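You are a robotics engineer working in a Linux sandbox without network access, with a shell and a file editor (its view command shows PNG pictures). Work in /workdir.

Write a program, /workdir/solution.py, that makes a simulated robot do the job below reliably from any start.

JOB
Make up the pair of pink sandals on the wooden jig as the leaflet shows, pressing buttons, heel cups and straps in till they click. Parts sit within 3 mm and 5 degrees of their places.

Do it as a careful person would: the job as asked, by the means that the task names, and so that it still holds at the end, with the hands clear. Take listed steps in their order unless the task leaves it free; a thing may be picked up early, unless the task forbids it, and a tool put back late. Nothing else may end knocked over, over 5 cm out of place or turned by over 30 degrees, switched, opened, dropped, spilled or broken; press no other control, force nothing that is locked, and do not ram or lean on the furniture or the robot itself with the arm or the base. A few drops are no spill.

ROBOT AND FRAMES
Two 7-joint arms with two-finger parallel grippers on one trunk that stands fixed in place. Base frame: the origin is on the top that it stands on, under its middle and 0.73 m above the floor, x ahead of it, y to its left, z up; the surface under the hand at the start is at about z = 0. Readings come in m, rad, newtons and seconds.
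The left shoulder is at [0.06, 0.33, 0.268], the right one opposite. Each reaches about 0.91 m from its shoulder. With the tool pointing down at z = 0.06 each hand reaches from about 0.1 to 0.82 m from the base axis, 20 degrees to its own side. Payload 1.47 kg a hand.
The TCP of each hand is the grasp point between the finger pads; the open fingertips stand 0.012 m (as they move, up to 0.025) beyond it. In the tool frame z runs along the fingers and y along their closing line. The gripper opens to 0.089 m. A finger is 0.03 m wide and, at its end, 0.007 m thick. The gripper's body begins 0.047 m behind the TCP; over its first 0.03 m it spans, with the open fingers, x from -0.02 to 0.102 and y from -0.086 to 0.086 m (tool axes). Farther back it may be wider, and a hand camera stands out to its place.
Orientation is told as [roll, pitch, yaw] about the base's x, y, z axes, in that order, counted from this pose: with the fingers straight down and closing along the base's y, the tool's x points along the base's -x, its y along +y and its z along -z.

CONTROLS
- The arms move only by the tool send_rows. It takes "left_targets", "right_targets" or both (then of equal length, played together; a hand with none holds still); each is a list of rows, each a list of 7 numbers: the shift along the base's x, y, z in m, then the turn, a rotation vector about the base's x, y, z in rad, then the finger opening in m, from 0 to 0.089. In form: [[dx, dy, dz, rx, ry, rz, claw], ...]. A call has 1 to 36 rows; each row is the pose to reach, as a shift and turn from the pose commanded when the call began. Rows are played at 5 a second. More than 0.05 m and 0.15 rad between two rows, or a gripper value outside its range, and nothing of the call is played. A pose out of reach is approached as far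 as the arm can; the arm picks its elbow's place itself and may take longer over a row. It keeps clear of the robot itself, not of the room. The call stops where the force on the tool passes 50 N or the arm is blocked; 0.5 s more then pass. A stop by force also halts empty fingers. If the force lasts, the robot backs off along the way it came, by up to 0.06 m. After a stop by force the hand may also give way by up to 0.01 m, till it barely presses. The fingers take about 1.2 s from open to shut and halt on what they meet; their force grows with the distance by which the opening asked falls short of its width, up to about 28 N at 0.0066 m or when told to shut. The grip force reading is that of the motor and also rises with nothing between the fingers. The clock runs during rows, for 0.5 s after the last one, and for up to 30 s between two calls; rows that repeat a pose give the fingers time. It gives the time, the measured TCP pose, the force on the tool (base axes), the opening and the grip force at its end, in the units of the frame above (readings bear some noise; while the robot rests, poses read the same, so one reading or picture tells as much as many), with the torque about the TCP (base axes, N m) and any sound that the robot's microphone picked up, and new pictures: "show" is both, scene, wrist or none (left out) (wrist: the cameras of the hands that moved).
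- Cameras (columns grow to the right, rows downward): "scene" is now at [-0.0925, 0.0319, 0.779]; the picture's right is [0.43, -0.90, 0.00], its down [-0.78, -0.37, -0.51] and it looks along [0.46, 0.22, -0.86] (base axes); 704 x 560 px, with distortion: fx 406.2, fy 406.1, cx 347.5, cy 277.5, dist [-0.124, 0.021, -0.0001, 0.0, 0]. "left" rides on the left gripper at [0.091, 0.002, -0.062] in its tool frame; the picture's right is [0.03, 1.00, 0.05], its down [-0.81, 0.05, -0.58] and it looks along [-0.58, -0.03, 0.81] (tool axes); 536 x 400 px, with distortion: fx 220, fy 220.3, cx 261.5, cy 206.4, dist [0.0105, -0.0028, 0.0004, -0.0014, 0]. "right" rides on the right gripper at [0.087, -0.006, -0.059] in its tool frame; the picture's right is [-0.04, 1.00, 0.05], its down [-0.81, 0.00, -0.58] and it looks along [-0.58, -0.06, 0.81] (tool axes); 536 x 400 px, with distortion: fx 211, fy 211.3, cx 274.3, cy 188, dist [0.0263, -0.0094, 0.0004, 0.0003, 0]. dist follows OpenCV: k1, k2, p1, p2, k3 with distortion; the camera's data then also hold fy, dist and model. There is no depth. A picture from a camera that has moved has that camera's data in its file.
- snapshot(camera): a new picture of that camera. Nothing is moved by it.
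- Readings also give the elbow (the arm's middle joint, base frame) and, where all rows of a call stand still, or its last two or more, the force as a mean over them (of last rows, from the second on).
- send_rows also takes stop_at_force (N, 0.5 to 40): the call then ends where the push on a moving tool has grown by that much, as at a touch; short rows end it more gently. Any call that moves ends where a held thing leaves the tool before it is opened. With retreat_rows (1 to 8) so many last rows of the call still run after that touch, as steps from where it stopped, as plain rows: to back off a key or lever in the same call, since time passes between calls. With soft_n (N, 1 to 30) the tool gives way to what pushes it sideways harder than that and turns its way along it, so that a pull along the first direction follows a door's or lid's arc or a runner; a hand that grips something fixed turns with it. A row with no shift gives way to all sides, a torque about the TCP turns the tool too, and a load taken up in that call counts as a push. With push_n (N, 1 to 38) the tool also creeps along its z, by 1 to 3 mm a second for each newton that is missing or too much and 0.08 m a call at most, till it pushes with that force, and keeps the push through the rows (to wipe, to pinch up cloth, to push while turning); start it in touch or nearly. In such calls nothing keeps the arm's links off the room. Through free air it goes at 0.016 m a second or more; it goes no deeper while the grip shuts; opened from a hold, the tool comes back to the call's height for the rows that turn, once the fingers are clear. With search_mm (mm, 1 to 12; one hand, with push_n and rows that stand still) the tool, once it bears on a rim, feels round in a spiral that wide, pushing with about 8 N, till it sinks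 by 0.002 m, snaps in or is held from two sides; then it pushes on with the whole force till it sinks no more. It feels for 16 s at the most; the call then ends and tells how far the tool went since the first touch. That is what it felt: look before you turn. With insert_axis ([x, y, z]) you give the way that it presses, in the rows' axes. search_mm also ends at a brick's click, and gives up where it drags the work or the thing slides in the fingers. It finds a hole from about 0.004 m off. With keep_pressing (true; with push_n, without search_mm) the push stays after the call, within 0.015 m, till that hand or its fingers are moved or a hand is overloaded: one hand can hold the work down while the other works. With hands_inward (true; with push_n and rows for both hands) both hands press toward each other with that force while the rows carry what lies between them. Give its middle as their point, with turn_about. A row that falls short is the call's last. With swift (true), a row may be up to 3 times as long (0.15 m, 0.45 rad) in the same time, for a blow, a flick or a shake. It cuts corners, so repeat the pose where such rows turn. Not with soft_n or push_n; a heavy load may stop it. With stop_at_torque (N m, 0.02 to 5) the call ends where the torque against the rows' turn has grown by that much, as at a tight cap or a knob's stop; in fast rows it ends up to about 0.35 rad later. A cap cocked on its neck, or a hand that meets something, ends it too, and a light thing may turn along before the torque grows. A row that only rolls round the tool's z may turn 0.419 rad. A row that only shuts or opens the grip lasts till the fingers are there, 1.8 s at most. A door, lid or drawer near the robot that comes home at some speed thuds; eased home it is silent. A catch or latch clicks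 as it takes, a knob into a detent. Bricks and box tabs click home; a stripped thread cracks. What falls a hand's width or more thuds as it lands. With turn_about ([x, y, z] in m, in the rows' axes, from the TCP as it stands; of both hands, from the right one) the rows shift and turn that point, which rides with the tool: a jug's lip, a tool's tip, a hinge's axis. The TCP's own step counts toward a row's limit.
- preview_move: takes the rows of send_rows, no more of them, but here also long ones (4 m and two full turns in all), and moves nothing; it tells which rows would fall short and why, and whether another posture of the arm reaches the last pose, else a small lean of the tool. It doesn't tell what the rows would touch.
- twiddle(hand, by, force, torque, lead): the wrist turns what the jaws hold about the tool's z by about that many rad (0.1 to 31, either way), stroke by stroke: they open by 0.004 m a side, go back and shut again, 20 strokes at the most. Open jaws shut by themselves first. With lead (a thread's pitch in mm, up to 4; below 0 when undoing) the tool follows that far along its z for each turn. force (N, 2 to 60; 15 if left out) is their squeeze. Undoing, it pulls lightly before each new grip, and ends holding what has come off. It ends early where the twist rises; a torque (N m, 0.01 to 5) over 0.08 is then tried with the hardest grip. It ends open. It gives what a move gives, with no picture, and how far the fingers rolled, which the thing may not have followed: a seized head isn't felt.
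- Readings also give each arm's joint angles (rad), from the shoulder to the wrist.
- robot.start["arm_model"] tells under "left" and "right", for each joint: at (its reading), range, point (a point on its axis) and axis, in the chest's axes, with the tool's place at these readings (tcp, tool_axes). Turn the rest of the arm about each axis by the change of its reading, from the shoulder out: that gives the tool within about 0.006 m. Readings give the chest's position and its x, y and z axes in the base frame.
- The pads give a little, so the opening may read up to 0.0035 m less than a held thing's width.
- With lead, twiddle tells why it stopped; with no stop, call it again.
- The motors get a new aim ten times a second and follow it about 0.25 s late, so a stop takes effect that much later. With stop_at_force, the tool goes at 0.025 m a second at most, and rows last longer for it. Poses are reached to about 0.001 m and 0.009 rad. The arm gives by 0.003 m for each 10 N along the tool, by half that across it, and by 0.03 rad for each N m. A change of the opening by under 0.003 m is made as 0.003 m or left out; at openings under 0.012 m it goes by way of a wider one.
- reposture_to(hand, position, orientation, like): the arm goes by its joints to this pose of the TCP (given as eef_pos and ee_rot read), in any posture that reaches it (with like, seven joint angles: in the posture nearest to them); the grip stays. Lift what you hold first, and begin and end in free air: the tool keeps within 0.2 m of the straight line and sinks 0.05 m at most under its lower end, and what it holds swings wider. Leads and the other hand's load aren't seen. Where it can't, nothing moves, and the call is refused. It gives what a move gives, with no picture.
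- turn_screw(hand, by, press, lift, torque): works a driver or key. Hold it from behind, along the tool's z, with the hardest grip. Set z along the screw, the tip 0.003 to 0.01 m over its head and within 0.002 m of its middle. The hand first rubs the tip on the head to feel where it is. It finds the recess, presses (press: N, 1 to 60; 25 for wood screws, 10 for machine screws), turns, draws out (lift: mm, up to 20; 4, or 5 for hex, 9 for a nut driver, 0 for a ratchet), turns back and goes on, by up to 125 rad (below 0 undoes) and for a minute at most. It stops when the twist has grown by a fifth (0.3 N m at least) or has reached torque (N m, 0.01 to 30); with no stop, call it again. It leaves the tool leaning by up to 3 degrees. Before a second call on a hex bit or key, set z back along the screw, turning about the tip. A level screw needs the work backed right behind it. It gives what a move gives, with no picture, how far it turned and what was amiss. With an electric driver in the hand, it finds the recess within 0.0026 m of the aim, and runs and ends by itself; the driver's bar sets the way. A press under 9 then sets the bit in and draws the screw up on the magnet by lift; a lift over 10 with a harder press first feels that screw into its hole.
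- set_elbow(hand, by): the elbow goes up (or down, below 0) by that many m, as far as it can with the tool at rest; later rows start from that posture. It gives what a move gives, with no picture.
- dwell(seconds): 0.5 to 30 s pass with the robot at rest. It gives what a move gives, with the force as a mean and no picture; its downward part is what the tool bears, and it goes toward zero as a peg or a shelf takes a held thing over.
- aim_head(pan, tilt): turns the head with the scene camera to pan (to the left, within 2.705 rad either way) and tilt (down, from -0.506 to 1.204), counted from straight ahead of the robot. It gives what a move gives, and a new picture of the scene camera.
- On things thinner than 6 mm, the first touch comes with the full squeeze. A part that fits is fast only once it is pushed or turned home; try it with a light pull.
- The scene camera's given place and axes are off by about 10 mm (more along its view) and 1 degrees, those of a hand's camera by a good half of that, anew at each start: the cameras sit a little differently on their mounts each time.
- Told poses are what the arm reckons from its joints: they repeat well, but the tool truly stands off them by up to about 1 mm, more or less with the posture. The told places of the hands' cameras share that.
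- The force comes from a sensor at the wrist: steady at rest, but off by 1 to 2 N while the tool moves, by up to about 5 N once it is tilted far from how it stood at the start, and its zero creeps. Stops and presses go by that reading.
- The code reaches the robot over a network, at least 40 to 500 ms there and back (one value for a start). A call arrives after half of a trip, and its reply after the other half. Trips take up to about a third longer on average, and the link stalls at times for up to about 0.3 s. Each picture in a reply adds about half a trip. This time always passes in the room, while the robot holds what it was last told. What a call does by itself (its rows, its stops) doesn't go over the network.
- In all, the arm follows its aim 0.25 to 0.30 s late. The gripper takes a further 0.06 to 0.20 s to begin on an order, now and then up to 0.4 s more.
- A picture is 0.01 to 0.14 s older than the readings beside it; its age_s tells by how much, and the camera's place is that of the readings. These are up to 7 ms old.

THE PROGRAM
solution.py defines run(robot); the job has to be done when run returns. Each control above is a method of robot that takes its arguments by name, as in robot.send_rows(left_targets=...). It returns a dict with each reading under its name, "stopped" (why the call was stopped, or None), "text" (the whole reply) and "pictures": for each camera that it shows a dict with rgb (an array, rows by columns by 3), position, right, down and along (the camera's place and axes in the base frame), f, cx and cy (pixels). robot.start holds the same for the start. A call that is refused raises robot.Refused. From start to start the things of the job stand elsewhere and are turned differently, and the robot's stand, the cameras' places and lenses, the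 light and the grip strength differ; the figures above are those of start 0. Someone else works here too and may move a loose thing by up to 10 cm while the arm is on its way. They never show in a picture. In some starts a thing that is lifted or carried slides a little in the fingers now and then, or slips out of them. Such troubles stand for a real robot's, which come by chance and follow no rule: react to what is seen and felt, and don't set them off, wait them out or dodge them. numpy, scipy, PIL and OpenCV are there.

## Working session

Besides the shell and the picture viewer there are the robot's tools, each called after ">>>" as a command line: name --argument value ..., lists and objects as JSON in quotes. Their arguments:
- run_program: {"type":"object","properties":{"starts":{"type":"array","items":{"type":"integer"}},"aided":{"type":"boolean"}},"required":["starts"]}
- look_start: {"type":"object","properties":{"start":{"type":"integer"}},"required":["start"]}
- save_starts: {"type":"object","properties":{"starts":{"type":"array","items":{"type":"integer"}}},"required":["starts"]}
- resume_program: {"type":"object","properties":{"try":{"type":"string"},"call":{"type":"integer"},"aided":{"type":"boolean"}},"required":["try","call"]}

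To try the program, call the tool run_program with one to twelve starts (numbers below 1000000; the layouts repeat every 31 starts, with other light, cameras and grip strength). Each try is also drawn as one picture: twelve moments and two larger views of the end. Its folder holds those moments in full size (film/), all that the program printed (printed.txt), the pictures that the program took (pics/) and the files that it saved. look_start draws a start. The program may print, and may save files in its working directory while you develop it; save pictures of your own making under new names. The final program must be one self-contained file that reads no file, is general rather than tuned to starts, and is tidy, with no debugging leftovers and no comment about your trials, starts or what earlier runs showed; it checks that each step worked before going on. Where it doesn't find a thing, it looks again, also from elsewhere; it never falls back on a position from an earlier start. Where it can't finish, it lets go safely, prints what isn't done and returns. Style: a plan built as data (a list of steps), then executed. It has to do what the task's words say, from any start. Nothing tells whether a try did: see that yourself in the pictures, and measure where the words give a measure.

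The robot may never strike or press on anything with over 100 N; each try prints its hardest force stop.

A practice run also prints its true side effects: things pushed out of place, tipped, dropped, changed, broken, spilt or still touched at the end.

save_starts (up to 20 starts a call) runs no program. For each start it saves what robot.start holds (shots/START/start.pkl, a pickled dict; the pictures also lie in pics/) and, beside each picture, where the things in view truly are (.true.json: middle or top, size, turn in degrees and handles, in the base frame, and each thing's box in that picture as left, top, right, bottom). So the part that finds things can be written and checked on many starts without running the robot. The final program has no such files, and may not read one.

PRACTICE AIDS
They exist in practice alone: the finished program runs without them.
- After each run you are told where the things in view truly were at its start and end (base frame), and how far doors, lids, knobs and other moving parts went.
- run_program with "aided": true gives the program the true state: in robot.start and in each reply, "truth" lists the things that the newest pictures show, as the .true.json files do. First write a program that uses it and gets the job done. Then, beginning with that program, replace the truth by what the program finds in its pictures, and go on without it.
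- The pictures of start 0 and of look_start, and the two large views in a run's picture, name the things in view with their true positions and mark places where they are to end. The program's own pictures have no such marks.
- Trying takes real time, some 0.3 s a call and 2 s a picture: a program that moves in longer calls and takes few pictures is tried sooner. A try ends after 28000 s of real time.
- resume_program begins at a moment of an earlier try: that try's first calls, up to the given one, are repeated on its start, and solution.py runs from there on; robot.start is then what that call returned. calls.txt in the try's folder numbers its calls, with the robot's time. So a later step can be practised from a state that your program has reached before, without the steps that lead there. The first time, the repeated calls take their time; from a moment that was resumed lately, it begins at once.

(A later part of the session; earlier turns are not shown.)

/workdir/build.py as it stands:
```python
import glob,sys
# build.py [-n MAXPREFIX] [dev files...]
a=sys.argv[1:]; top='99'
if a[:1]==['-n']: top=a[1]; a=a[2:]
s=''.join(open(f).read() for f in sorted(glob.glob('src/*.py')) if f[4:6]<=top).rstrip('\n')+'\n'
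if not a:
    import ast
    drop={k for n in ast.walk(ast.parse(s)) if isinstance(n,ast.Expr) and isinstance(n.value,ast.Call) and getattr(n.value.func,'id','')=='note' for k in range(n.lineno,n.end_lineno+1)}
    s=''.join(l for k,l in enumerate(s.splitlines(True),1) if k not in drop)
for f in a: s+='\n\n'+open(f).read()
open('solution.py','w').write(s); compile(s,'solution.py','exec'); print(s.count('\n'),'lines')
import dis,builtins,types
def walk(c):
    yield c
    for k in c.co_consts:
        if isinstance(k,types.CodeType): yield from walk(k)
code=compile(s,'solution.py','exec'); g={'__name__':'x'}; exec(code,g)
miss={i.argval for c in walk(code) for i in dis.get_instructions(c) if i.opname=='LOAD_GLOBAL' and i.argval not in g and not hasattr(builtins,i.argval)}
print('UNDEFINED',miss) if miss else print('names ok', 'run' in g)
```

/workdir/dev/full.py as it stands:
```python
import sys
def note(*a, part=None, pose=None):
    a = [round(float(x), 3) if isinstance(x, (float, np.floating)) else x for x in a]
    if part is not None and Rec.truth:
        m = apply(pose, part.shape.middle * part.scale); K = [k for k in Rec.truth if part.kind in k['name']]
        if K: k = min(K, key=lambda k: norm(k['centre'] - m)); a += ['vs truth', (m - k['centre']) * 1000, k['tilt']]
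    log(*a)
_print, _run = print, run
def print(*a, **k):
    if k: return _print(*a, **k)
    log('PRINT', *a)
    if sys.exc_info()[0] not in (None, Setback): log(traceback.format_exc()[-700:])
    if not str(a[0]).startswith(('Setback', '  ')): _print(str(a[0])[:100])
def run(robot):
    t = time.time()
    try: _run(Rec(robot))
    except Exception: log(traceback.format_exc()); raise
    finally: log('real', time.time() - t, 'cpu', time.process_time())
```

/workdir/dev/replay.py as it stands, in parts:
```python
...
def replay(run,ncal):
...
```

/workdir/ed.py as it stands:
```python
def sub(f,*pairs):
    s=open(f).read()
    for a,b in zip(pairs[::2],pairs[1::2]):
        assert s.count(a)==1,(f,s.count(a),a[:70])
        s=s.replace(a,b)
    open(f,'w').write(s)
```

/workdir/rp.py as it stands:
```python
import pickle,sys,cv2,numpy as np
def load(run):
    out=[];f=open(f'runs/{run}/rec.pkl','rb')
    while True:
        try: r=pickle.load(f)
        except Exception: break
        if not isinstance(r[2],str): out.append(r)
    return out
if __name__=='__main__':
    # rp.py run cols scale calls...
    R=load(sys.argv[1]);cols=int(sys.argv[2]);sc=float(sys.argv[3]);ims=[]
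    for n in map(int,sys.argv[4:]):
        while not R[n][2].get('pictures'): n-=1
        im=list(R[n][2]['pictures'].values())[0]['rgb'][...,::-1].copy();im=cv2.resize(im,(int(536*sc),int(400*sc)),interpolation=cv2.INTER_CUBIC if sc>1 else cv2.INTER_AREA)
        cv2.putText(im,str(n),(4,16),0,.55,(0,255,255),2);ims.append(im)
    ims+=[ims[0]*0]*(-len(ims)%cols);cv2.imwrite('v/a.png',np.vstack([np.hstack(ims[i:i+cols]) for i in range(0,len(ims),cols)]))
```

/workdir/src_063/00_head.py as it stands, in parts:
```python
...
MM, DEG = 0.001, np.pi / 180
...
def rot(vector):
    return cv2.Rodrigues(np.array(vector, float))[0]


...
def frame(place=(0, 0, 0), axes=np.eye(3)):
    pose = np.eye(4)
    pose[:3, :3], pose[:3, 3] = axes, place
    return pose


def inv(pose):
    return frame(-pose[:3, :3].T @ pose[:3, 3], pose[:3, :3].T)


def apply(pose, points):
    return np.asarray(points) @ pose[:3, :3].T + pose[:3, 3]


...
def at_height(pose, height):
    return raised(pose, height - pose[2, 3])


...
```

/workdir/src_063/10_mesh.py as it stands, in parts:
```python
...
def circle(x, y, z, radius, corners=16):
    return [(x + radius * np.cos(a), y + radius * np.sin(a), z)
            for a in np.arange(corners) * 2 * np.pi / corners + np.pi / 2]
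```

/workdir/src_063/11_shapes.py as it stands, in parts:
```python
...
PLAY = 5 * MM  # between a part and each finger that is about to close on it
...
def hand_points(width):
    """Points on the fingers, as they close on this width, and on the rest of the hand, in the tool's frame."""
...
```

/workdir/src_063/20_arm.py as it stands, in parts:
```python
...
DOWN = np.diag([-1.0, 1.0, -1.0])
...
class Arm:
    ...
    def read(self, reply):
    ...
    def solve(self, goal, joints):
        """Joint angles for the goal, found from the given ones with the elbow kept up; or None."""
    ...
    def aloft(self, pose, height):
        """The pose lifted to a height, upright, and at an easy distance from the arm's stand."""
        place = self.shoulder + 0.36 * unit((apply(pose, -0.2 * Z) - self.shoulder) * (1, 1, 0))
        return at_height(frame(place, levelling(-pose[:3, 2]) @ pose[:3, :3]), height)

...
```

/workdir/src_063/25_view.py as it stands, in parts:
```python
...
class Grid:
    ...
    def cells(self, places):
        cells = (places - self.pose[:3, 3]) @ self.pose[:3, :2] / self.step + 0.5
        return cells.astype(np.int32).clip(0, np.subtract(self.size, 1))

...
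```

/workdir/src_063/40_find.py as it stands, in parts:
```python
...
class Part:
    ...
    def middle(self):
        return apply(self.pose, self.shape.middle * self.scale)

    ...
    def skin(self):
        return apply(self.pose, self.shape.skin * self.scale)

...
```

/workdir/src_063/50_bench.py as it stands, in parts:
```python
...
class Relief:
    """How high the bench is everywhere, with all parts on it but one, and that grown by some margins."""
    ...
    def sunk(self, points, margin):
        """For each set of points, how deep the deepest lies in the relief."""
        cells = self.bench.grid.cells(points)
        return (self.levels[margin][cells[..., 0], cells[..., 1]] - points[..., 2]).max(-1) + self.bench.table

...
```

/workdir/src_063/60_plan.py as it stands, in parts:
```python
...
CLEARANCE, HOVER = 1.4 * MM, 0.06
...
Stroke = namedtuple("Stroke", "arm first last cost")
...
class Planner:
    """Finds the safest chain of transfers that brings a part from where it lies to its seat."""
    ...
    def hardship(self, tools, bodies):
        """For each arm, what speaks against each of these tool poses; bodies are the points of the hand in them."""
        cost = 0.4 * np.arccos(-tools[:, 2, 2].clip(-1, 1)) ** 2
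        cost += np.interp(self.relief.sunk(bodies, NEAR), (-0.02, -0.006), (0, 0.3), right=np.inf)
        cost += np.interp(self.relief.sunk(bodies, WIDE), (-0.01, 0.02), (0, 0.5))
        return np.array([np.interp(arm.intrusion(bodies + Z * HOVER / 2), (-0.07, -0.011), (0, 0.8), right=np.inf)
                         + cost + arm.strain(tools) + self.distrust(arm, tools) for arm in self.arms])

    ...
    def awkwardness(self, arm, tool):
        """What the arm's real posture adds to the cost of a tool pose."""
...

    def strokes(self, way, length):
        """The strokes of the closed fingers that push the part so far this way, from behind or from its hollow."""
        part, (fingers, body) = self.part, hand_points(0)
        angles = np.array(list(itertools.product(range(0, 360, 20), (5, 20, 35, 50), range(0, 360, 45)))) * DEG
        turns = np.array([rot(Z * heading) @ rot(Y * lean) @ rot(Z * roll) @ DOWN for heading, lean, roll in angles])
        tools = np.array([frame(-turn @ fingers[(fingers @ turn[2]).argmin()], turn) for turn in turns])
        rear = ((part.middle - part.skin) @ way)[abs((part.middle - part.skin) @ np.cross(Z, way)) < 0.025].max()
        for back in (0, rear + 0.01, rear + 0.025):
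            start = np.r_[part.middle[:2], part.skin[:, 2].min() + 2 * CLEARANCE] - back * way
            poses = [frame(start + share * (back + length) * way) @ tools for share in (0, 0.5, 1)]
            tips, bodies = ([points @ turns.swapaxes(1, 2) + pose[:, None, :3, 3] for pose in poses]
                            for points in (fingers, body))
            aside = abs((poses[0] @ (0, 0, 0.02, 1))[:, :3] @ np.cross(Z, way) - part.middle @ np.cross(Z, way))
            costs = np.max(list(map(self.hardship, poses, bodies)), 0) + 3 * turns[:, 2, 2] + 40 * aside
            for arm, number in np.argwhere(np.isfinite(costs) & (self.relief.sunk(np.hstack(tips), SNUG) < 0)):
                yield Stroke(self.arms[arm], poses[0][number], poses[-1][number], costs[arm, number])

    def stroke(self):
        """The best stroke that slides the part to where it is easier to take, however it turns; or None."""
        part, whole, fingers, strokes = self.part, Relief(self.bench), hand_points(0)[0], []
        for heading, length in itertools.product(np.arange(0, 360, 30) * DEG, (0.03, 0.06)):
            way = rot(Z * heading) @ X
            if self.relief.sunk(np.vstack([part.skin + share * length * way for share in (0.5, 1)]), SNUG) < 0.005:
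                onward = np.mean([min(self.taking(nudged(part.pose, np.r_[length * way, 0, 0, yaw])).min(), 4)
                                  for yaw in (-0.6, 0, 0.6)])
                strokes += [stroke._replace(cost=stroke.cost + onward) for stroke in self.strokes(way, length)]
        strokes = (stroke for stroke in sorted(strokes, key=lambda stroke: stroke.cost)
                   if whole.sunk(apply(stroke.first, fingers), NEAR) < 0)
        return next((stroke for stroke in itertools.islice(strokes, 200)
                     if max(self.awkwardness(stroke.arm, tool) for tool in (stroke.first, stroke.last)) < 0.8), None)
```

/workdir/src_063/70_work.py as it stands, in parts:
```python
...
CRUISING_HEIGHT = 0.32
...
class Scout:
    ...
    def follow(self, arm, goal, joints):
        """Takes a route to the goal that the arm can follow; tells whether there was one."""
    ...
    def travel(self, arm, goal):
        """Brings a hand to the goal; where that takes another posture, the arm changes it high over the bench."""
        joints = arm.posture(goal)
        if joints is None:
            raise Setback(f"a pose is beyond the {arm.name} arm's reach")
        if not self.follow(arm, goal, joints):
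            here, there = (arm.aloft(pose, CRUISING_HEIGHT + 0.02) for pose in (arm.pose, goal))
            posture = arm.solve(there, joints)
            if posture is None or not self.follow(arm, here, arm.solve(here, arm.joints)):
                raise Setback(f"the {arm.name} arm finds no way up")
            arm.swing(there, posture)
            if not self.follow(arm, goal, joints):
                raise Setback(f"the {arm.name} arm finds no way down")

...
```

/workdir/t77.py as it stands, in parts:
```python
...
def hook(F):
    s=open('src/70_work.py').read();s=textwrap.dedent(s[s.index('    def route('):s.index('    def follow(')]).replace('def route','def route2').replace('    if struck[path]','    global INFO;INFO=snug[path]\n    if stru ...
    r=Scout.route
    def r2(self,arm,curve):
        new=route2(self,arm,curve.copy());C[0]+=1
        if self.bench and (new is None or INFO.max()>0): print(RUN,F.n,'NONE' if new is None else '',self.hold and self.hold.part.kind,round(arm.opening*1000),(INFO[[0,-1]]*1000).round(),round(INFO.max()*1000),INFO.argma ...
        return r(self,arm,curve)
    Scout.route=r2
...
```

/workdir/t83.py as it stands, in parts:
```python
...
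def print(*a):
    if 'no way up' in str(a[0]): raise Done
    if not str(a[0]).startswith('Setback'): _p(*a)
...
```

View /workdir/v/a.png

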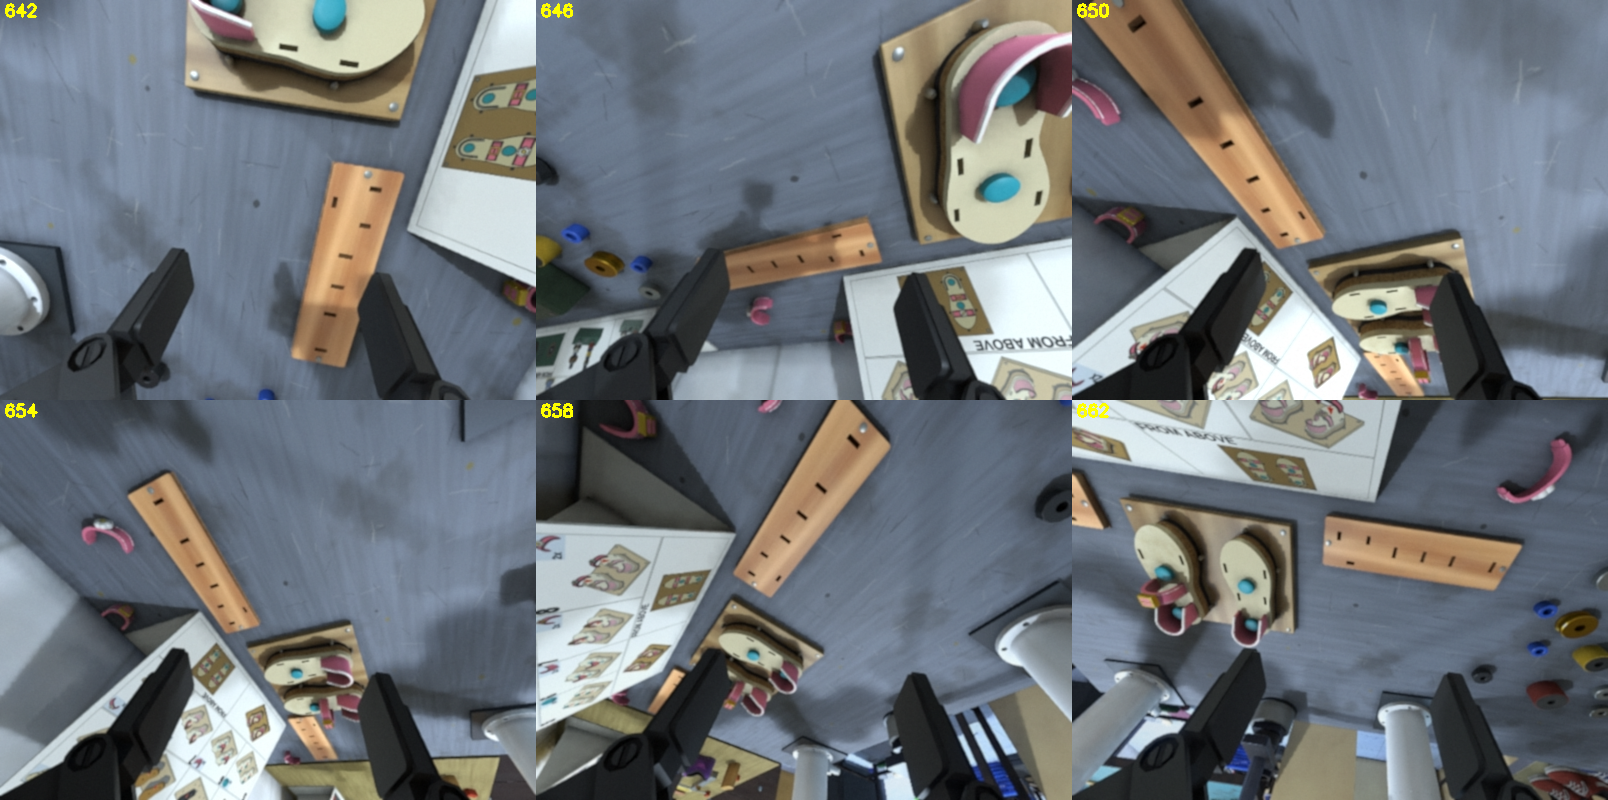

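```bash
cd /workdir && cat > t85.py <<'E'
exec(open('dev/replay.py').read())
def note(*a,**k): pass
b,arms,part,seat,mis=pickle.load(open('/tmp/stuck662.pkl','rb'));P=Planner(b,arms,part,mis)
whole=Relief(b);f=hand_points(0)[0]
print(part.pose, (inv(b.jig.pose)@part.pose)[:3,:3])
for hd in range(180,301,30):
  for L in (.03,.06):
    way=rot(Z*hd*DEG)@X;S=sorted(P.strokes(way,L),key=lambda s:s.cost)
    for s in S: print(hd,L,s.arm.name,round(s.cost,2),(s.first[:3,3]-part.middle)*1000,s.first[:3,2],round(whole.sunk(apply(s.first,f),NEAR)*1000),round(whole.sunk(apply(s.first,f),SNUG)*1000),[round(P.awkwardness(s.arm,t),2) for t in (s.first,s.last)])
E
OMP_NUM_THREADS=1 python t85.py | cut -c1-160 | head -90
```

```text
[[ 0.02 -0.18 -0.98  0.7 ]
 [ 0.02  0.98 -0.18 -0.24]
 [ 1.   -0.01  0.02  0.  ]
 [ 0.    0.    0.    1.  ]] [[ 0.02 -0.24 -0.97]
 [ 0.02  0.97 -0.24]
 [ 1.   -0.01  0.02]]
180 0.03 right -1.42 [-6.02  5.79 20.19] [ 0.54  0.2  -0.82] 16 16 [np.float64(0.32), np.float64(0.29)]
180 0.03 right -1.41 [ 0.41  2.65 24.17] [ 0.44  0.37 -0.82] 11 8 [np.float64(0.15), np.float64(0.16)]
180 0.03 right -1.34 [-8.63 -7.13 18.32] [ 0.72  0.26 -0.64] 16 16 [np.float64(0.13), np.float64(0.11)]
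180 0.03 right -0.97 [ 2.54  0.86 24.17] [ 0.29  0.5  -0.82] 11 9 [np.float64(0.11), np.float64(0.12)]
180 0.03 right -0.92 [ 2.68 -0.06 24.17] [ 0.44  0.37 -0.82] 13 9 [np.float64(0.15), np.float64(0.15)]
180 0.03 right -0.8 [-15.41  -1.01  20.19] [ 0.1   0.56 -0.82] 16 16 [np.float64(0.09), np.float64(0.1)]
180 0.03 right -0.73 [-14.83   4.32  20.19] [ 0.29  0.5  -0.82] 16 16 [np.float64(0.12), np.float64(0.13)]
180 0.03 right -0.65 [-15.3   -1.49  20.23] [ 0.38  0.66 -0.64] 16 16 [np.float64(0.15), np.float64(0.16)]
180 0.03 right -0.53 [-16.6   -7.78  18.32] [ 0.13  0.75 -0.64] 16 16 [np.float64(0.12), np.float64(0.12)]
180 0.03 right -0.17 [-18.26  -1.64  18.32] [ 0.38  0.66 -0.64] 16 16 [np.float64(0.15), np.float64(0.16)]
180 0.06 right -1.42 [-6.02  5.79 20.19] [ 0.54  0.2  -0.82] 16 16 [np.float64(0.32), np.float64(0.23)]
180 0.06 right -1.41 [ 0.41  2.65 24.17] [ 0.44  0.37 -0.82] 11 8 [np.float64(0.15), np.float64(0.16)]
180 0.06 right -1.34 [-8.63 -7.13 18.32] [ 0.72  0.26 -0.64] 16 16 [np.float64(0.13), np.float64(0.09)]
180 0.06 right -0.97 [ 2.54  0.86 24.17] [ 0.29  0.5  -0.82] 11 9 [np.float64(0.11), np.float64(0.13)]
180 0.06 right -0.8 [-15.41  -1.01  20.19] [ 0.1   0.56 -0.82] 16 16 [np.float64(0.09), np.float64(0.1)]
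180 0.06 right -0.73 [-14.83   4.32  20.19] [ 0.29  0.5  -0.82] 16 16 [np.float64(0.12), np.float64(0.13)]
180 0.06 right -0.72 [ 2.68 -0.06 24.17] [ 0.44  0.37 -0.82] 13 9 [np.float64(0.15), np.float64(0.16)]
180 0.06 right -0.65 [-15.3   -1.49  20.23] [ 0.38  0.66 -0.64] 16 16 [np.float64(0.15), np.float64(0.16)]
180 0.06 right -0.53 [-16.6   -7.78  18.32] [ 0.13  0.75 -0.64] 16 16 [np.float64(0.12), np.float64(0.12)]
180 0.06 right -0.17 [-18.26  -1.64  18.32] [ 0.38  0.66 -0.64] 16 16 [np.float64(0.15), np.float64(0.16)]
210 0.03 right -1.64 [ 0.41  2.65 24.17] [ 0.44  0.37 -0.82] 11 8 [np.float64(0.15), np.float64(0.15)]
210 0.03 right -1.57 [-6.02  5.79 20.19] [ 0.54  0.2  -0.82] 16 16 [np.float64(0.32), np.float64(0.34)]
210 0.03 right -1.24 [-8.63 -7.13 18.32] [ 0.72  0.26 -0.64] 16 16 [np.float64(0.13), np.float64(0.14)]
210 0.03 right -1.19 [ 2.54  0.86 24.17] [ 0.29  0.5  -0.82] 11 9 [np.float64(0.11), np.float64(0.12)]
210 0.03 right -1.18 [ 2.68 -0.06 24.17] [ 0.44  0.37 -0.82] 13 9 [np.float64(0.15), np.float64(0.15)]
210 0.03 right -1.08 [-15.41  -1.01  20.19] [ 0.1   0.56 -0.82] 16 16 [np.float64(0.09), np.float64(0.1)]
210 0.03 right -0.63 [-14.83   4.32  20.19] [ 0.29  0.5  -0.82] 16 16 [np.float64(0.12), np.float64(0.12)]
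210 0.03 right -0.56 [-15.3   -1.49  20.23] [ 0.38  0.66 -0.64] 16 16 [np.float64(0.15), np.float64(0.15)]
210 0.03 right -0.29 [-16.6   -7.78  18.32] [ 0.13  0.75 -0.64] 16 16 [np.float64(0.12), np.float64(0.12)]
210 0.03 right -0.02 [-18.26  -1.64  18.32] [ 0.38  0.66 -0.64] 16 16 [np.float64(0.15), np.float64(0.16)]
210 0.06 right -1.57 [-6.02  5.79 20.19] [ 0.54  0.2  -0.82] 16 16 [np.float64(0.32), np.float64(0.34)]
210 0.06 right -1.19 [ 2.54  0.86 24.17] [ 0.29  0.5  -0.82] 11 9 [np.float64(0.11), np.float64(0.12)]
210 0.06 right -1.18 [ 2.68 -0.06 24.17] [ 0.44  0.37 -0.82] 13 9 [np.float64(0.15), np.float64(0.15)]
210 0.06 right -1.09 [-8.63 -7.13 18.32] [ 0.72  0.26 -0.64] 16 16 [np.float64(0.13), inf]
210 0.06 right -1.08 [-15.41  -1.01  20.19] [ 0.1   0.56 -0.82] 16 16 [np.float64(0.09), np.float64(0.1)]
210 0.06 right -0.63 [-14.83   4.32  20.19] [ 0.29  0.5  -0.82] 16 16 [np.float64(0.12), np.float64(0.12)]
210 0.06 right -0.56 [-15.3   -1.49  20.23] [ 0.38  0.66 -0.64] 16 16 [np.float64(0.15), np.float64(0.16)]
210 0.06 right -0.19 [-16.6   -7.78  18.32] [ 0.13  0.75 -0.64] 16 16 [np.float64(0.12), np.float64(0.12)]
240 0.03 right -1.78 [-6.02  5.79 20.19] [ 0.54  0.2  -0.82] 16 16 [np.float64(0.32), np.float64(0.37)]
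240 0.03 right -1.69 [ 0.41  2.65 24.17] [ 0.44  0.37 -0.82] 11 8 [np.float64(0.15), np.float64(0.15)]
240 0.03 right -1.2 [ 2.54  0.86 24.17] [ 0.29  0.5  -0.82] 11 9 [np.float64(0.11), np.float64(0.11)]
240 0.03 right -1.18 [-8.63 -7.13 18.32] [ 0.72  0.26 -0.64] 16 16 [np.float64(0.13), np.float64(0.17)]
240 0.03 right -1.04 [-15.41  -1.01  20.19] [ 0.1   0.56 -0.82] 16 16 [np.float64(0.09), np.float64(0.09)]
240 0.03 right -0.96 [ 2.68 -0.06 24.17] [ 0.44  0.37 -0.82] 13 9 [np.float64(0.15), np.float64(0.15)]
240 0.03 right -0.7 [-14.83   4.32  20.19] [ 0.29  0.5  -0.82] 16 16 [np.float64(0.12), np.float64(0.12)]
240 0.03 right -0.62 [-15.3   -1.49  20.23] [ 0.38  0.66 -0.64] 16 16 [np.float64(0.15), np.float64(0.15)]
240 0.03 right -0.04 [-18.26  -1.64  18.32] [ 0.38  0.66 -0.64] 16 16 [np.float64(0.15), np.float64(0.15)]
240 0.03 right 0.31 [-16.6   -7.78  18.32] [ 0.13  0.75 -0.64] 16 16 [np.float64(0.12), np.float64(0.12)]
240 0.06 right -1.78 [-6.02  5.79 20.19] [ 0.54  0.2  -0.82] 16 16 [np.float64(0.32), np.float64(0.44)]
240 0.06 right -1.69 [ 0.41  2.65 24.17] [ 0.44  0.37 -0.82] 11 8 [np.float64(0.15), np.float64(0.15)]
240 0.06 right -1.18 [-8.63 -7.13 18.32] [ 0.72  0.26 -0.64] 16 16 [np.float64(0.13), inf]
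240 0.06 right -1.03 [-15.41  -1.01  20.19] [ 0.1   0.56 -0.82] 16 16 [np.float64(0.09), np.float64(0.09)]
240 0.06 right -0.96 [ 2.68 -0.06 24.17] [ 0.44  0.37 -0.82] 13 9 [np.float64(0.15), np.float64(0.14)]
240 0.06 right -0.7 [-14.83   4.32  20.19] [ 0.29  0.5  -0.82] 16 16 [np.float64(0.12), np.float64(0.12)]
240 0.06 right -0.62 [-15.3   -1.49  20.23] [ 0.38  0.66 -0.64] 16 16 [np.float64(0.15), np.float64(0.15)]
240 0.06 right 0.05 [-18.26  -1.64  18.32] [ 0.38  0.66 -0.64] 16 16 [np.float64(0.15), np.float64(0.15)]
270 0.03 right -1.62 [-6.02  5.79 20.19] [ 0.54  0.2  -0.82] 16 16 [np.float64(0.32), np.float64(0.4)]
270 0.03 right -1.44 [ 0.41  2.65 24.17] [ 0.44  0.37 -0.82] 11 8 [np.float64(0.15), np.float64(0.14)]
270 0.03 right -1.17 [-15.41  -1.01  20.19] [ 0.1   0.56 -0.82] 16 16 [np.float64(0.09), np.float64(0.09)]
270 0.03 right -1.08 [-8.63 -7.13 18.32] [ 0.72  0.26 -0.64] 16 16 [np.float64(0.13), np.float64(0.19)]
270 0.03 right -1.07 [ 2.54  0.86 24.17] [ 0.29  0.5  -0.82] 11 9 [np.float64(0.11), np.float64(0.11)]
270 0.03 right -0.94 [-14.83   4.32  20.19] [ 0.29  0.5  -0.82] 16 16 [np.float64(0.12), np.float64(0.12)]
270 0.03 right -0.82 [-15.3   -1.49  20.23] [ 0.38  0.66 -0.64] 16 16 [np.float64(0.15), np.float64(0.15)]
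270 0.03 right -0.75 [ 2.68 -0.06 24.17] [ 0.44  0.37 -0.82] 13 9 [np.float64(0.15), np.float64(0.14)]
270 0.03 right -0.21 [-18.26  -1.64  18.32] [ 0.38  0.66 -0.64] 16 16 [np.float64(0.15), np.float64(0.15)]
270 0.03 right 0.24 [-16.6   -7.78  18.32] [ 0.13  0.75 -0.64] 16 16 [np.float64(0.12), np.float64(0.11)]
270 0.06 right -1.62 [-6.02  5.79 20.19] [ 0.54  0.2  -0.82] 16 16 [np.float64(0.32), np.float64(0.5)]
270 0.06 right -1.44 [ 0.41  2.65 24.17] [ 0.44  0.37 -0.82] 11 8 [np.float64(0.15), np.float64(0.14)]
270 0.06 right -1.08 [-8.63 -7.13 18.32] [ 0.72  0.26 -0.64] 16 16 [np.float64(0.13), np.float64(0.31)]
270 0.06 right -1.07 [ 2.54  0.86 24.17] [ 0.29  0.5  -0.82] 11 9 [np.float64(0.11), np.float64(0.11)]
270 0.06 right -0.94 [-14.83   4.32  20.19] [ 0.29  0.5  -0.82] 16 16 [np.float64(0.12), np.float64(0.11)]
270 0.06 right -0.82 [-15.3   -1.49  20.23] [ 0.38  0.66 -0.64] 16 16 [np.float64(0.15), np.float64(0.14)]
270 0.06 right -0.75 [ 2.68 -0.06 24.17] [ 0.44  0.37 -0.82] 13 9 [np.float64(0.15), np.float64(0.14)]
270 0.06 right -0.67 [-15.41  -1.01  20.19] [ 0.1   0.56 -0.82] 16 16 [np.float64(0.09), np.float64(0.09)]
270 0.06 right -0.21 [-18.26  -1.64  18.32] [ 0.38  0.66 -0.64] 16 16 [np.float64(0.15), np.float64(0.14)]
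300 0.03 right -1.27 [-14.83   4.32  20.19] [ 0.29  0.5  -0.82] 16 16 [np.float64(0.12), np.float64(0.11)]
300 0.03 right -0.76 [-8.63 -7.13 18.32] [ 0.72  0.26 -0.64] 16 16 [np.float64(0.13), np.float64(0.2)]
300 0.03 right -0.19 [-18.26  -1.64  18.32] [ 0.38  0.66 -0.64] 16 16 [np.float64(0.15), np.float64(0.15)]
300 0.03 right 0.02 [-16.6   -7.78  18.32] [ 0.13  0.75 -0.64] 16 16 [np.float64(0.12), np.float64(0.11)]
300 0.06 right -0.18 [-18.26  -1.64  18.32] [ 0.38  0.66 -0.64] 16 16 [np.float64(0.15), np.float64(0.14)]
```

```bash
cd /workdir && python - <<'E'
from ed import sub
sub('src/60_plan.py',
'''        for back in (0, rear + 0.01, rear + 0.025):
            start = np.r_[part.middle[:2], part.skin[:, 2].min() + 2 * CLEARANCE] - back * way
''','''        heights = part.skin[:, 2].min() + 2 * CLEARANCE, part.middle[2]
        for back, height in itertools.product((0, rear / 3, rear * 2 / 3, rear + 0.01, rear + 0.025), heights):
            start = np.r_[part.middle[:2], height] - back * way
''',
'''            costs = np.max(list(map(self.hardship, poses, bodies)), 0) + 3 * turns[:, 2, 2] + 40 * aside
''','''            costs = np.max(list(map(self.hardship, poses, bodies)), 0) + 3 * turns[:, 2, 2] + 40 * (aside + height)
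''')
sub('src/70_work.py',
'''            here, there = (arm.aloft(pose, CRUISING_HEIGHT + 0.02) for pose in (arm.pose, goal))
            posture = arm.solve(there, joints)
            if posture is None or not self.follow(arm, here, arm.solve(here, arm.joints)):
''','''            here, there = (arm.aloft(pose, CRUISING_HEIGHT + 0.02) for pose in (arm.pose, goal))
            ups = [here] + [at_height(arm.pose, CRUISING_HEIGHT + extra) for extra in (0.02, -0.04, -0.1)]
            posture = arm.solve(there, joints)
            if posture is None or not any(self.follow(arm, up, arm.solve(up, arm.joints)) for up in ups):
''')
E
python build.py && cat dev/replay.py | head -20 && cat > t85.py <<'E'
exec(open('dev/replay.py').read())
import time
def note(*a,**k): pass
b,arms,part,seat,mis=pickle.load(open('/tmp/stuck662.pkl','rb'));P=Planner(b,arms,part,mis)
whole=Relief(b);f=hand_points(0)[0]
t=time.time();s=P.stroke();print(time.time()-t)
if s: print(s.arm.name,round(s.cost,2),(s.first[:3,3]-part.middle)*1000,s.first[:3,2],(s.last-s.first)[:3,3])
for hd in range(180,301,30):
    way=rot(Z*hd*DEG)@X;S=sorted(P.strokes(way,.06),key=lambda s:s.cost)
    print(hd,len(S),sum(whole.sunk(apply(s.first,f),NEAR)<0 for s in S),sum(whole.sunk(apply(s.first,f),SNUG)<0 for s in S))
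E
OMP_NUM_THREADS=1 python t85.py | cut -c1-160 | head -90
```

```text
2057 lines
names ok True
import pickle,sys,glob,time
from rp import load
for f in sorted(glob.glob('src/*.py')): exec(open(f).read())
np.set_printoptions(suppress=True,precision=2,linewidth=200)
def replay(run,ncal):
    R=load(run)
    class Rb: start=R[0][2]
    arms={n:Arm(Rb,n) for n in('left','right')};V={}
    for n,(name,kw,r) in enumerate(R):
        if 't' in r:
            for a in arms.values(): a.read(r)
        if name=='snapshot' and kw['camera'] in arms: V[n]=View(arms[kw['camera']],r['pictures'][kw['camera']]);V[n].truth=r.get('truth');V[n].n=n
    cloud=calibrate(list(arms.values()),list(V.values())[:ncal])
    for v in V.values(): v.update()
    return R,arms,V,cloud
def overlay(V,shape,pose,scale,size=400,screens=()):
    out=[]
    for v in V:
        u=v.project(apply(pose,shape.points*scale)).clip([0,0],[536,400]);c=(u.min(0)+u.max(0))/2;r=np.ptp(u,axis=0).max()/2+6;k=size/2/r
        M=np.array([[k,0,size/2-k*c[0]],[0,k,size/2-k*c[1]]]);im=cv2.warpAffine(v.raw[...,::-1].copy(),M,(size,size),flags=cv2.INTER_CUBIC)
4.53559684753418
180 38 0 1
210 30 0 0
240 25 0 0
270 28 0 0
300 6 0 0
```

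```bash
cd /workdir && diff -r src src_063; grep -n "def hand_points" -B3 -A25 src/11_shapes.py src/*.py | head -60
```

```text
diff -r src/60_plan.py src_063/60_plan.py
221,223c221,222
<         heights = part.skin[:, 2].min() + 2 * CLEARANCE, part.middle[2]
<         for back, height in itertools.product((0, rear / 3, rear * 2 / 3, rear + 0.01, rear + 0.025), heights):
<             start = np.r_[part.middle[:2], height] - back * way
---
>         for back in (0, rear + 0.01, rear + 0.025):
>             start = np.r_[part.middle[:2], part.skin[:, 2].min() + 2 * CLEARANCE] - back * way
228c227
<             costs = np.max(list(map(self.hardship, poses, bodies)), 0) + 3 * turns[:, 2, 2] + 40 * (aside + height)
---
>             costs = np.max(list(map(self.hardship, poses, bodies)), 0) + 3 * turns[:, 2, 2] + 40 * aside
diff -r src/70_work.py src_063/70_work.py
126d125
<             ups = [here] + [at_height(arm.pose, CRUISING_HEIGHT + extra) for extra in (0.02, -0.04, -0.1)]
128c127
<             if posture is None or not any(self.follow(arm, up, arm.solve(up, arm.joints)) for up in ups):
---
>             if posture is None or not self.follow(arm, here, arm.solve(here, arm.joints)):
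src/11_shapes.py-118-    return Shape(lofts)
src/11_shapes.py-119-
src/11_shapes.py-120-
src/11_shapes.py:121:def hand_points(width):
src/11_shapes.py-122-    """Points on the fingers, as they close on this width, and on the rest of the hand, in the tool's frame."""
src/11_shapes.py-123-    tip, inner, play = fingertip(width) / MM, width / MM / 2, PLAY / MM
src/11_shapes.py-124-
src/11_shapes.py-125-    def section(back, thickness, across, along):
src/11_shapes.py-126-        return [(x, sign * (inner + y), tip - back) for sign in (1, -1)
src/11_shapes.py-127-                for y in np.linspace(play + thickness, 1, across) for x in np.linspace(-15, 15, along)]
src/11_shapes.py-128-
src/11_shapes.py-129-    fingers = section(0, 7.5, 4, 9) + section(8, 8.5, 3, 3) + section(18, 10, 3, 3) + section(30, 17, 3, 3)
src/11_shapes.py-130-    body = section(41, 28, 2, 3) + section(52, 41, 3, 3) + section(68, 41, 1, 3)
src/11_shapes.py-131-    body += oblong(0, 0, -47, 40, 60) + oblong(0, 0, -72, 60, 100) + oblong(0, 0, -100, 40, 130)
src/11_shapes.py-132-    body += [point for z in (-95, -130, -170, -210, -250, -295) for point in circle(0, 0, z, 42, 8)]
src/11_shapes.py-133-    body += oblong(93, 0, -48, 26, 32) + oblong(103, 0, -72, 36, 32) + [(93, 0, -45), (70, 0, -75)]
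src/11_shapes.py-134-    return np.array(fingers) * MM, np.array(body) * MM
src/11_shapes.py-135-
src/11_shapes.py-136-
--
src/11_shapes.py-118-    return Shape(lofts)
src/11_shapes.py-119-
src/11_shapes.py-120-
src/11_shapes.py:121:def hand_points(width):
src/11_shapes.py-122-    """Points on the fingers, as they close on this width, and on the rest of the hand, in the tool's frame."""
src/11_shapes.py-123-    tip, inner, play = fingertip(width) / MM, width / MM / 2, PLAY / MM
src/11_shapes.py-124-
src/11_shapes.py-125-    def section(back, thickness, across, along):
src/11_shapes.py-126-        return [(x, sign * (inner + y), tip - back) for sign in (1, -1)
src/11_shapes.py-127-                for y in np.linspace(play + thickness, 1, across) for x in np.linspace(-15, 15, along)]
src/11_shapes.py-128-
src/11_shapes.py-129-    fingers = section(0, 7.5, 4, 9) + section(8, 8.5, 3, 3) + section(18, 10, 3, 3) + section(30, 17, 3, 3)
src/11_shapes.py-130-    body = section(41, 28, 2, 3) + section(52, 41, 3, 3) + section(68, 41, 1, 3)
src/11_shapes.py-131-    body += oblong(0, 0, -47, 40, 60) + oblong(0, 0, -72, 60, 100) + oblong(0, 0, -100, 40, 130)
src/11_shapes.py-132-    body += [point for z in (-95, -130, -170, -210, -250, -295) for point in circle(0, 0, z, 42, 8)]
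src/11_shapes.py-133-    body += oblong(93, 0, -48, 26, 32) + oblong(103, 0, -72, 36, 32) + [(93, 0, -45), (70, 0, -75)]
src/11_shapes.py-134-    return np.array(fingers) * MM, np.array(body) * MM
src/11_shapes.py-135-
src/11_shapes.py-136-
```

```bash
cd /workdir && cat > t86.py <<'E'
exec(open('dev/replay.py').read())
def note(*a,**k): pass
b,arms,part,seat,mis=pickle.load(open('/tmp/stuck662.pkl','rb'));P=Planner(b,arms,part,mis)
whole=Relief(b);f,body=hand_points(0)
c=b.grid.cells(part.middle);r=50
im=(whole.levels[SNUG][c[0]-r:c[0]+r,c[1]-r:c[1]+r].clip(0,.2)/.2)**.4*255
im=cv2.cvtColor(cv2.resize(im.astype('u1'),None,fx=7,fy=7,interpolation=cv2.INTER_NEAREST),cv2.COLOR_GRAY2BGR)
S=sorted(P.strokes(-X,.06),key=lambda s:whole.sunk(apply(s.first,f),SNUG))
for s in S[:8]: print((s.first[:3,3]-part.middle)*1000,s.first[:3,2],s.first[:3,0],round(whole.sunk(apply(s.first,f),NEAR)*1000,1),round(whole.sunk(apply(s.first,f),SNUG)*1000,1))
s=S[0]
for pts,col in((f,(0,255,0)),(body,(0,0,255))):
    for p in (b.grid.cells(apply(s.first,pts))-c+r)*7: cv2.circle(im,(int(p[1]),int(p[0])),2,col,-1)
cv2.imwrite('v/a.png',im)
E
OMP_NUM_THREADS=1 python t86.py
```

```text
[11.97 -0.06 31.02] [ 0.44  0.37 -0.82] [-0.9   0.17 -0.41] 978.4 -0.1
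[ 0.41  2.65 31.02] [ 0.44  0.37 -0.82] [ 0.01 -0.91 -0.41] 4.3 1.2
[ 2.68 -0.06 31.02] [ 0.44  0.37 -0.82] [-0.9   0.17 -0.41] 5.7 1.7
[ 2.54  0.86 31.02] [ 0.29  0.5  -0.82] [-0.9  -0.15 -0.41] 4.5 1.9
[ 9.96 -7.13 25.17] [ 0.72  0.26 -0.64] [ 0.34 -0.94 -0.  ] 977.3 6.4
[11.97 -0.06 24.17] [ 0.44  0.37 -0.82] [-0.9   0.17 -0.41] 985.2 6.8
[ 0.41  2.65 24.17] [ 0.44  0.37 -0.82] [ 0.01 -0.91 -0.41] 11.2 8.0
[ 2.68 -0.06 24.17] [ 0.44  0.37 -0.82] [-0.9   0.17 -0.41] 12.5 8.6
```

View /workdir/v/a.png

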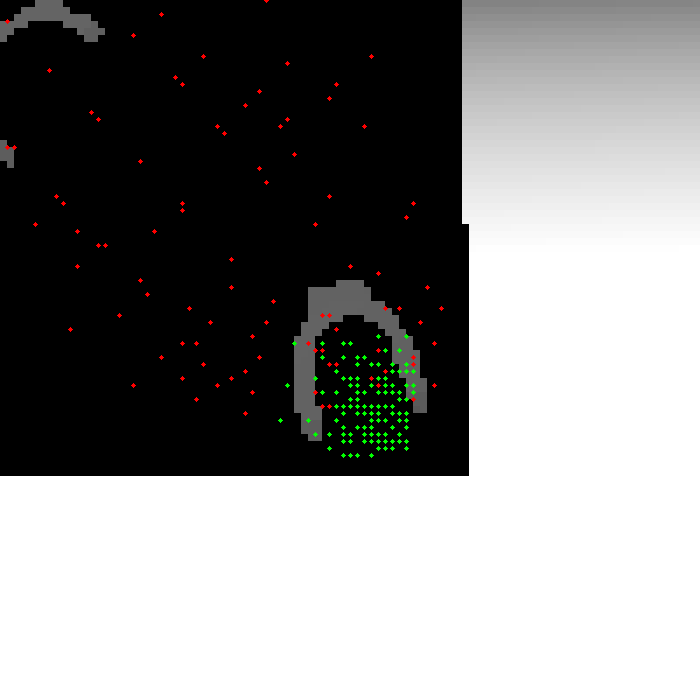

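```bash
cd /workdir && grep -n "PLAY =\|PLAY," src/00_head.py src/11_shapes.py | head; grep -n "def fingertip" -A6 src/11_shapes.py; python - <<'E'
from ed import sub
sub('src/60_plan.py',
'''    def strokes(self, way, length):
        """The strokes of the closed fingers that push the part so far this way, from behind or from its hollow."""
        part, (fingers, body) = self.part, hand_points(0)
''','''    def strokes(self, way, length):
        """The strokes of the closed fingers that push the part so far this way, from behind or from its hollow."""
        part, whole, (fingers, body) = self.part, Relief(self.bench), hand_points(-PLAY)
''',
'''            for arm, number in np.argwhere(np.isfinite(costs) & (self.relief.sunk(np.hstack(tips), SNUG) < 0)):
''','''            costs += np.interp(whole.sunk(tips[0], NEAR), (-CLEARANCE, 0.005), (0, 1.5))
            clear = (whole.sunk(tips[0], SNUG) < 0) & (self.relief.sunk(np.hstack(tips), SNUG) < 0)
            for arm, number in np.argwhere(np.isfinite(costs) & clear):
''',
'''        part, whole, fingers, strokes = self.part, Relief(self.bench), hand_points(0)[0], []
''','''        part, strokes = self.part, []
''',
'''        strokes = (stroke for stroke in sorted(strokes, key=lambda stroke: stroke.cost)
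                   if whole.sunk(apply(stroke.first, fingers), NEAR) < 0)
        return next((stroke for stroke in itertools.islice(strokes, 200)
''','''        return next((stroke for stroke in sorted(strokes, key=lambda stroke: stroke.cost)[:200]
''')
E
python build.py && OMP_NUM_THREADS=1 python t85.py | cut -c1-160 | head; ls /tmp/*.pkl
```

```text
src/11_shapes.py:102:PLAY = 5 * MM  # between a part and each finger that is about to close on it
105:def fingertip(opening):
106-    """How far beyond the TCP the fingers end: they swing forward on their links as they close."""
107-    return np.sqrt(0.055 ** 2 - (opening / 2 - 0.009) ** 2) - 0.030
108-
109-
110-def hand_shape(opening):
111-    """What the gripper hides from its own camera, in the tool's frame."""
2057 lines
names ok True
4.937479257583618
180 0 0 0
210 0 0 0
240 0 0 0
270 0 0 0
300 0 0 0
/tmp/A.pkl
/tmp/b119.pkl
/tmp/body.pkl
/tmp/cr171.pkl
/tmp/cr581.pkl
/tmp/cr583.pkl
/tmp/cr587.pkl
/tmp/finds_024_start120.pkl
/tmp/finds_024_start94.pkl
/tmp/finds_024_start98.pkl
/tmp/finds_024_start99.pkl
/tmp/finds_034_start107.pkl
/tmp/finds_034_start110.pkl
/tmp/finds_051_start150.pkl
/tmp/flip203.pkl
/tmp/moves.pkl
/tmp/press.pkl
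/tmp/stock_035_start138_57.pkl
/tmp/stock_035_start138_99.pkl
/tmp/stuck110.pkl
/tmp/stuck204.pkl
/tmp/stuck269.pkl
/tmp/stuck504.pkl
/tmp/stuck512.pkl
/tmp/stuck561.pkl
/tmp/stuck579.pkl
/tmp/stuck662.pkl
```

```bash
cd /workdir && python - <<'E'
from ed import sub
s=open('src/60_plan.py').read()
a=s.index('    def strokes(self');b=s.index('    def stroke(self')
new='''    def strokes(self, way, length):
        """The strokes of the closed fingers that push the part so far this way, from behind or from its hollow."""
        part, whole, (fingers, body), across = self.part, Relief(self.bench), hand_points(-PLAY), np.cross(Z, way)
        angles = np.array(list(itertools.product(range(0, 360, 20), (5, 20, 35, 50), range(0, 360, 30)))) * DEG
        turns = np.array([rot(Z * heading) @ rot(Y * lean) @ rot(Z * roll) @ DOWN for heading, lean, roll in angles])
        tools = np.array([frame(-np.r_[turn[:2, 2] * 0.02, (fingers @ turn[2]).min()], turn) for turn in turns])
        fingers, body = (points @ turns.swapaxes(1, 2) + tools[:, None, :3, 3] for points in (fingers, body))
        rear = ((part.middle - part.skin) @ way)[abs((part.middle - part.skin) @ across) < 0.025].max()
        backs, low = (0, rear / 3, rear * 2 / 3, rear + 0.015, rear + 0.03), part.skin[:, 2].min() + 2 * CLEARANCE
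        for back, aside, height in itertools.product(backs, (0, -0.005, 0.005), (low, part.middle[2])):
            start = np.r_[part.middle[:2], height] - back * way + aside * across
            spots = np.linspace(start, start + (back + length) * way, 3)
            clear = np.flatnonzero(whole.sunk(fingers + start, SNUG) < 0)
            for spot in spots[1:]:
                clear = clear[self.relief.sunk(fingers[clear] + spot, SNUG) < 0]
            costs = np.max([self.hardship(frame(spot) @ tools[clear], body[clear] + spot) for spot in spots], 0)
            costs += np.interp(whole.sunk(fingers[clear] + start, NEAR), (-CLEARANCE, 0.005), (0, 1.5))
            costs += 3 * turns[clear, 2, 2] + 40 * (abs(aside) + height - low)
            for arm, number in np.argwhere(np.isfinite(costs)):
                first, last = (frame(spot) @ tools[clear[number]] for spot in spots[::2])
                yield Stroke(self.arms[arm], first, last, costs[arm, number])

'''
open('src/60_plan.py','w').write(s[:a]+new+s[b:])
E
python build.py && OMP_NUM_THREADS=1 python t85.py | cut -c1-160 | head; cat > t87.py <<'E'
exec(open('dev/replay.py').read())
def note(*a,**k): pass
for f in sorted(glob.glob('/tmp/stuck*.pkl')):
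  try:
    b,arms,part,seat,mis=pickle.load(open(f,'rb'));P=Planner(b,arms,part,mis)
    t=time.time();s=P.stroke();print(f,part.kind,round(time.time()-t,1),s and (s.arm.name,round(s.cost,2),(s.first[:3,3]-part.middle)*1000,s.first[:3,2],(s.last-s.first)[:3,3]))
  except Exception as e: print(f,repr(e)[:100])
E
OMP_NUM_THREADS=1 python t87.py | cut -c1-220
```

```text
2059 lines
names ok True
2.139735698699951
right 0.38 [ 9.02  1.73 28.75] [ 0.54  0.2  -0.82] [-0.07 -0.04  0.  ]
180 14 0 2
210 17 0 4
240 5 0 1
270 5 0 1
300 0 0 0
/tmp/stuck110.pkl outsole 11.5 ('left', np.float64(-2.99), array([-86.13,  50.73,   9.  ]), array([-0.09,  0.  , -1.  ]), array([ 0.11, -0.07,  0.  ]))
/tmp/stuck204.pkl outsole 0.9 ('right', np.float64(-2.33), array([ 23.71, -38.05,  25.26]), array([-0.09,  0.  , -1.  ]), array([-0.05,  0.09,  0.  ]))
/tmp/stuck269.pkl AttributeError("'Bench' object has no attribute 'racks'")
/tmp/stuck504.pkl heel cup 0.0 None
/tmp/stuck512.pkl button 18.2 ('left', np.float64(-0.36), array([-9.91, 39.77, 27.61]), array([-0.54, -0.2 , -0.82]), array([ 0.05, -0.09,  0.  ]))
/tmp/stuck561.pkl heel cup 16.6 ('left', np.float64(-2.98), array([ 31.91, -52.25,  14.34]), array([-0.04, -0.08, -1.  ]), array([-0.05,  0.08,  0.  ]))
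/tmp/stuck579.pkl buckle strap 11.4 ('left', np.float64(-1.62), array([ 37.28, -23.82,  21.5 ]), array([ 0.54, -0.2 , -0.82]), array([-0.1 ,  0.06,  0.  ]))
/tmp/stuck662.pkl buckle strap 2.1 ('right', np.float64(0.38), array([ 9.02,  1.73, 28.75]), array([ 0.54,  0.2 , -0.82]), array([-0.07, -0.04,  0.  ]))
```

```bash
cd /workdir && OMP_NUM_THREADS=1 python mkres.py 064_start205 660 4 2>&1 | tail -2 && cp dev/state.py /tmp/state205.py && python build.py dev/rec.py dev/full.py dev/state.py
```

```text
resume at 662 42520 place the buckle strap of the right sandal
2134 lines
names ok True
```

>>> resume_program --try "064_start205" --call 662 --aided true

```text
start 205: the program ran to its end; ended at 1066 s after 162 calls; force stops 0; side effects: none; picture: runs/065_start205/film.png
truly, at the start (base frame, m): left black outsole middle [0.294, 0.205, 0.011], turned -19.0 degrees; left cork midsole middle [0.336, 0.297, 0.0], turned -11.0 degrees; left cream footbed middle [0.352, 0.403, -0.002], turned 13.0 degrees; right black outsole middle [0.291, -0.136, 0.011], turned 10.0 degrees; right cork midsole middle [0.307, -0.261, 0.0], turned 1.0 degrees; right cream footbed middle [0.333, -0.347, -0.002], turned 2.0 degrees; teal cushion button middle [0.259, 0.114, -0.002], turned -83.0 degrees; teal cushion button middle [0.294, -0.045, -0.002], turned 148.0 degrees; pink heel cup middle [0.502, 0.224, 0.018], turned -3.0 degrees; pink buckle strap middle [0.638, 0.29, 0.003], turned 178.0 degrees; pink flower strap middle [0.629, 0.404, 0.003], turned -168.0 degrees; teal cushion button middle [0.198, -0.024, -0.002], turned -65.0 degrees; teal cushion button middle [0.158, 0.225, -0.002], turned 132.0 degrees; pink heel cup middle [0.554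, -0.279, 0.013], turned -95.0 degrees; pink buckle strap middle [0.352, -0.424, 0.003], turned 163.0 degrees; pink flower strap middle [0.574, -0.36, 0.003], turned 52.0 degrees
truly, at the end (base frame, m): left black outsole middle [0.413, 0.087, 0.024], turned -4.0 degrees; left cork midsole middle [0.413, 0.087, 0.022], turned -4.0 degrees; left cream footbed middle [0.413, 0.088, 0.032], turned -3.0 degrees; right black outsole middle [0.405, -0.025, 0.024], turned -4.0 degrees; right cork midsole middle [0.405, -0.025, 0.022], turned -4.0 degrees; right cream footbed middle [0.405, -0.026, 0.032], turned -4.0 degrees; teal cushion button middle [0.43, 0.087, 0.041], turned 119.0 degrees; teal cushion button middle [0.35, -0.022, 0.041], turned 113.0 degrees; pink heel cup middle [0.358, 0.091, 0.049], turned -4.0 degrees; pink buckle strap middle [0.406, 0.091, 0.054], turned 177.0 degrees; pink flower strap middle [0.452, 0.085, 0.049], turned 177.0 degrees; teal cushion button middle [0.422, -0.027, 0.041], turned -123.0 degrees; teal cushion button middle [0.358, 0.091, 0.041], turned -62.0 degrees; pink heel cup middle [0.35, -0.023, 0.049], turned -4.0 degrees; pink buckle strap middle [0.398, -0.028, 0.054], turned 176.0 degrees; pink flower strap middle [0.574, -0.36, 0.003], turned 52.0 degrees
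Both sandals are made up.
```

```bash
cd /workdir && python lg.py 065_start205 | grep -v "route\|held\|confirm" | cut -c1-170 | head -24; OMP_NUM_THREADS=1 python mkres.py 064_start203 812 2 2>&1 | tail -2 && python build.py dev/rec.py dev/full.py dev/state.py
```

```text
668 ! stroke [0.69 -0.24 0.03] [0.62 -0.28 0.03] [0.62 -0.28 0.03] -0.819 [-0.4 -0.2 1.2] <place buckle strap of right>
669 the buckle strap had to be pushed into the open
824 Both sandals are made up. <press flower strap of left>
824 real 208.61056566238403 cpu 23.931740371
resume at 812 43292 place the buckle strap of the left sandal
2134 lines
names ok True
```

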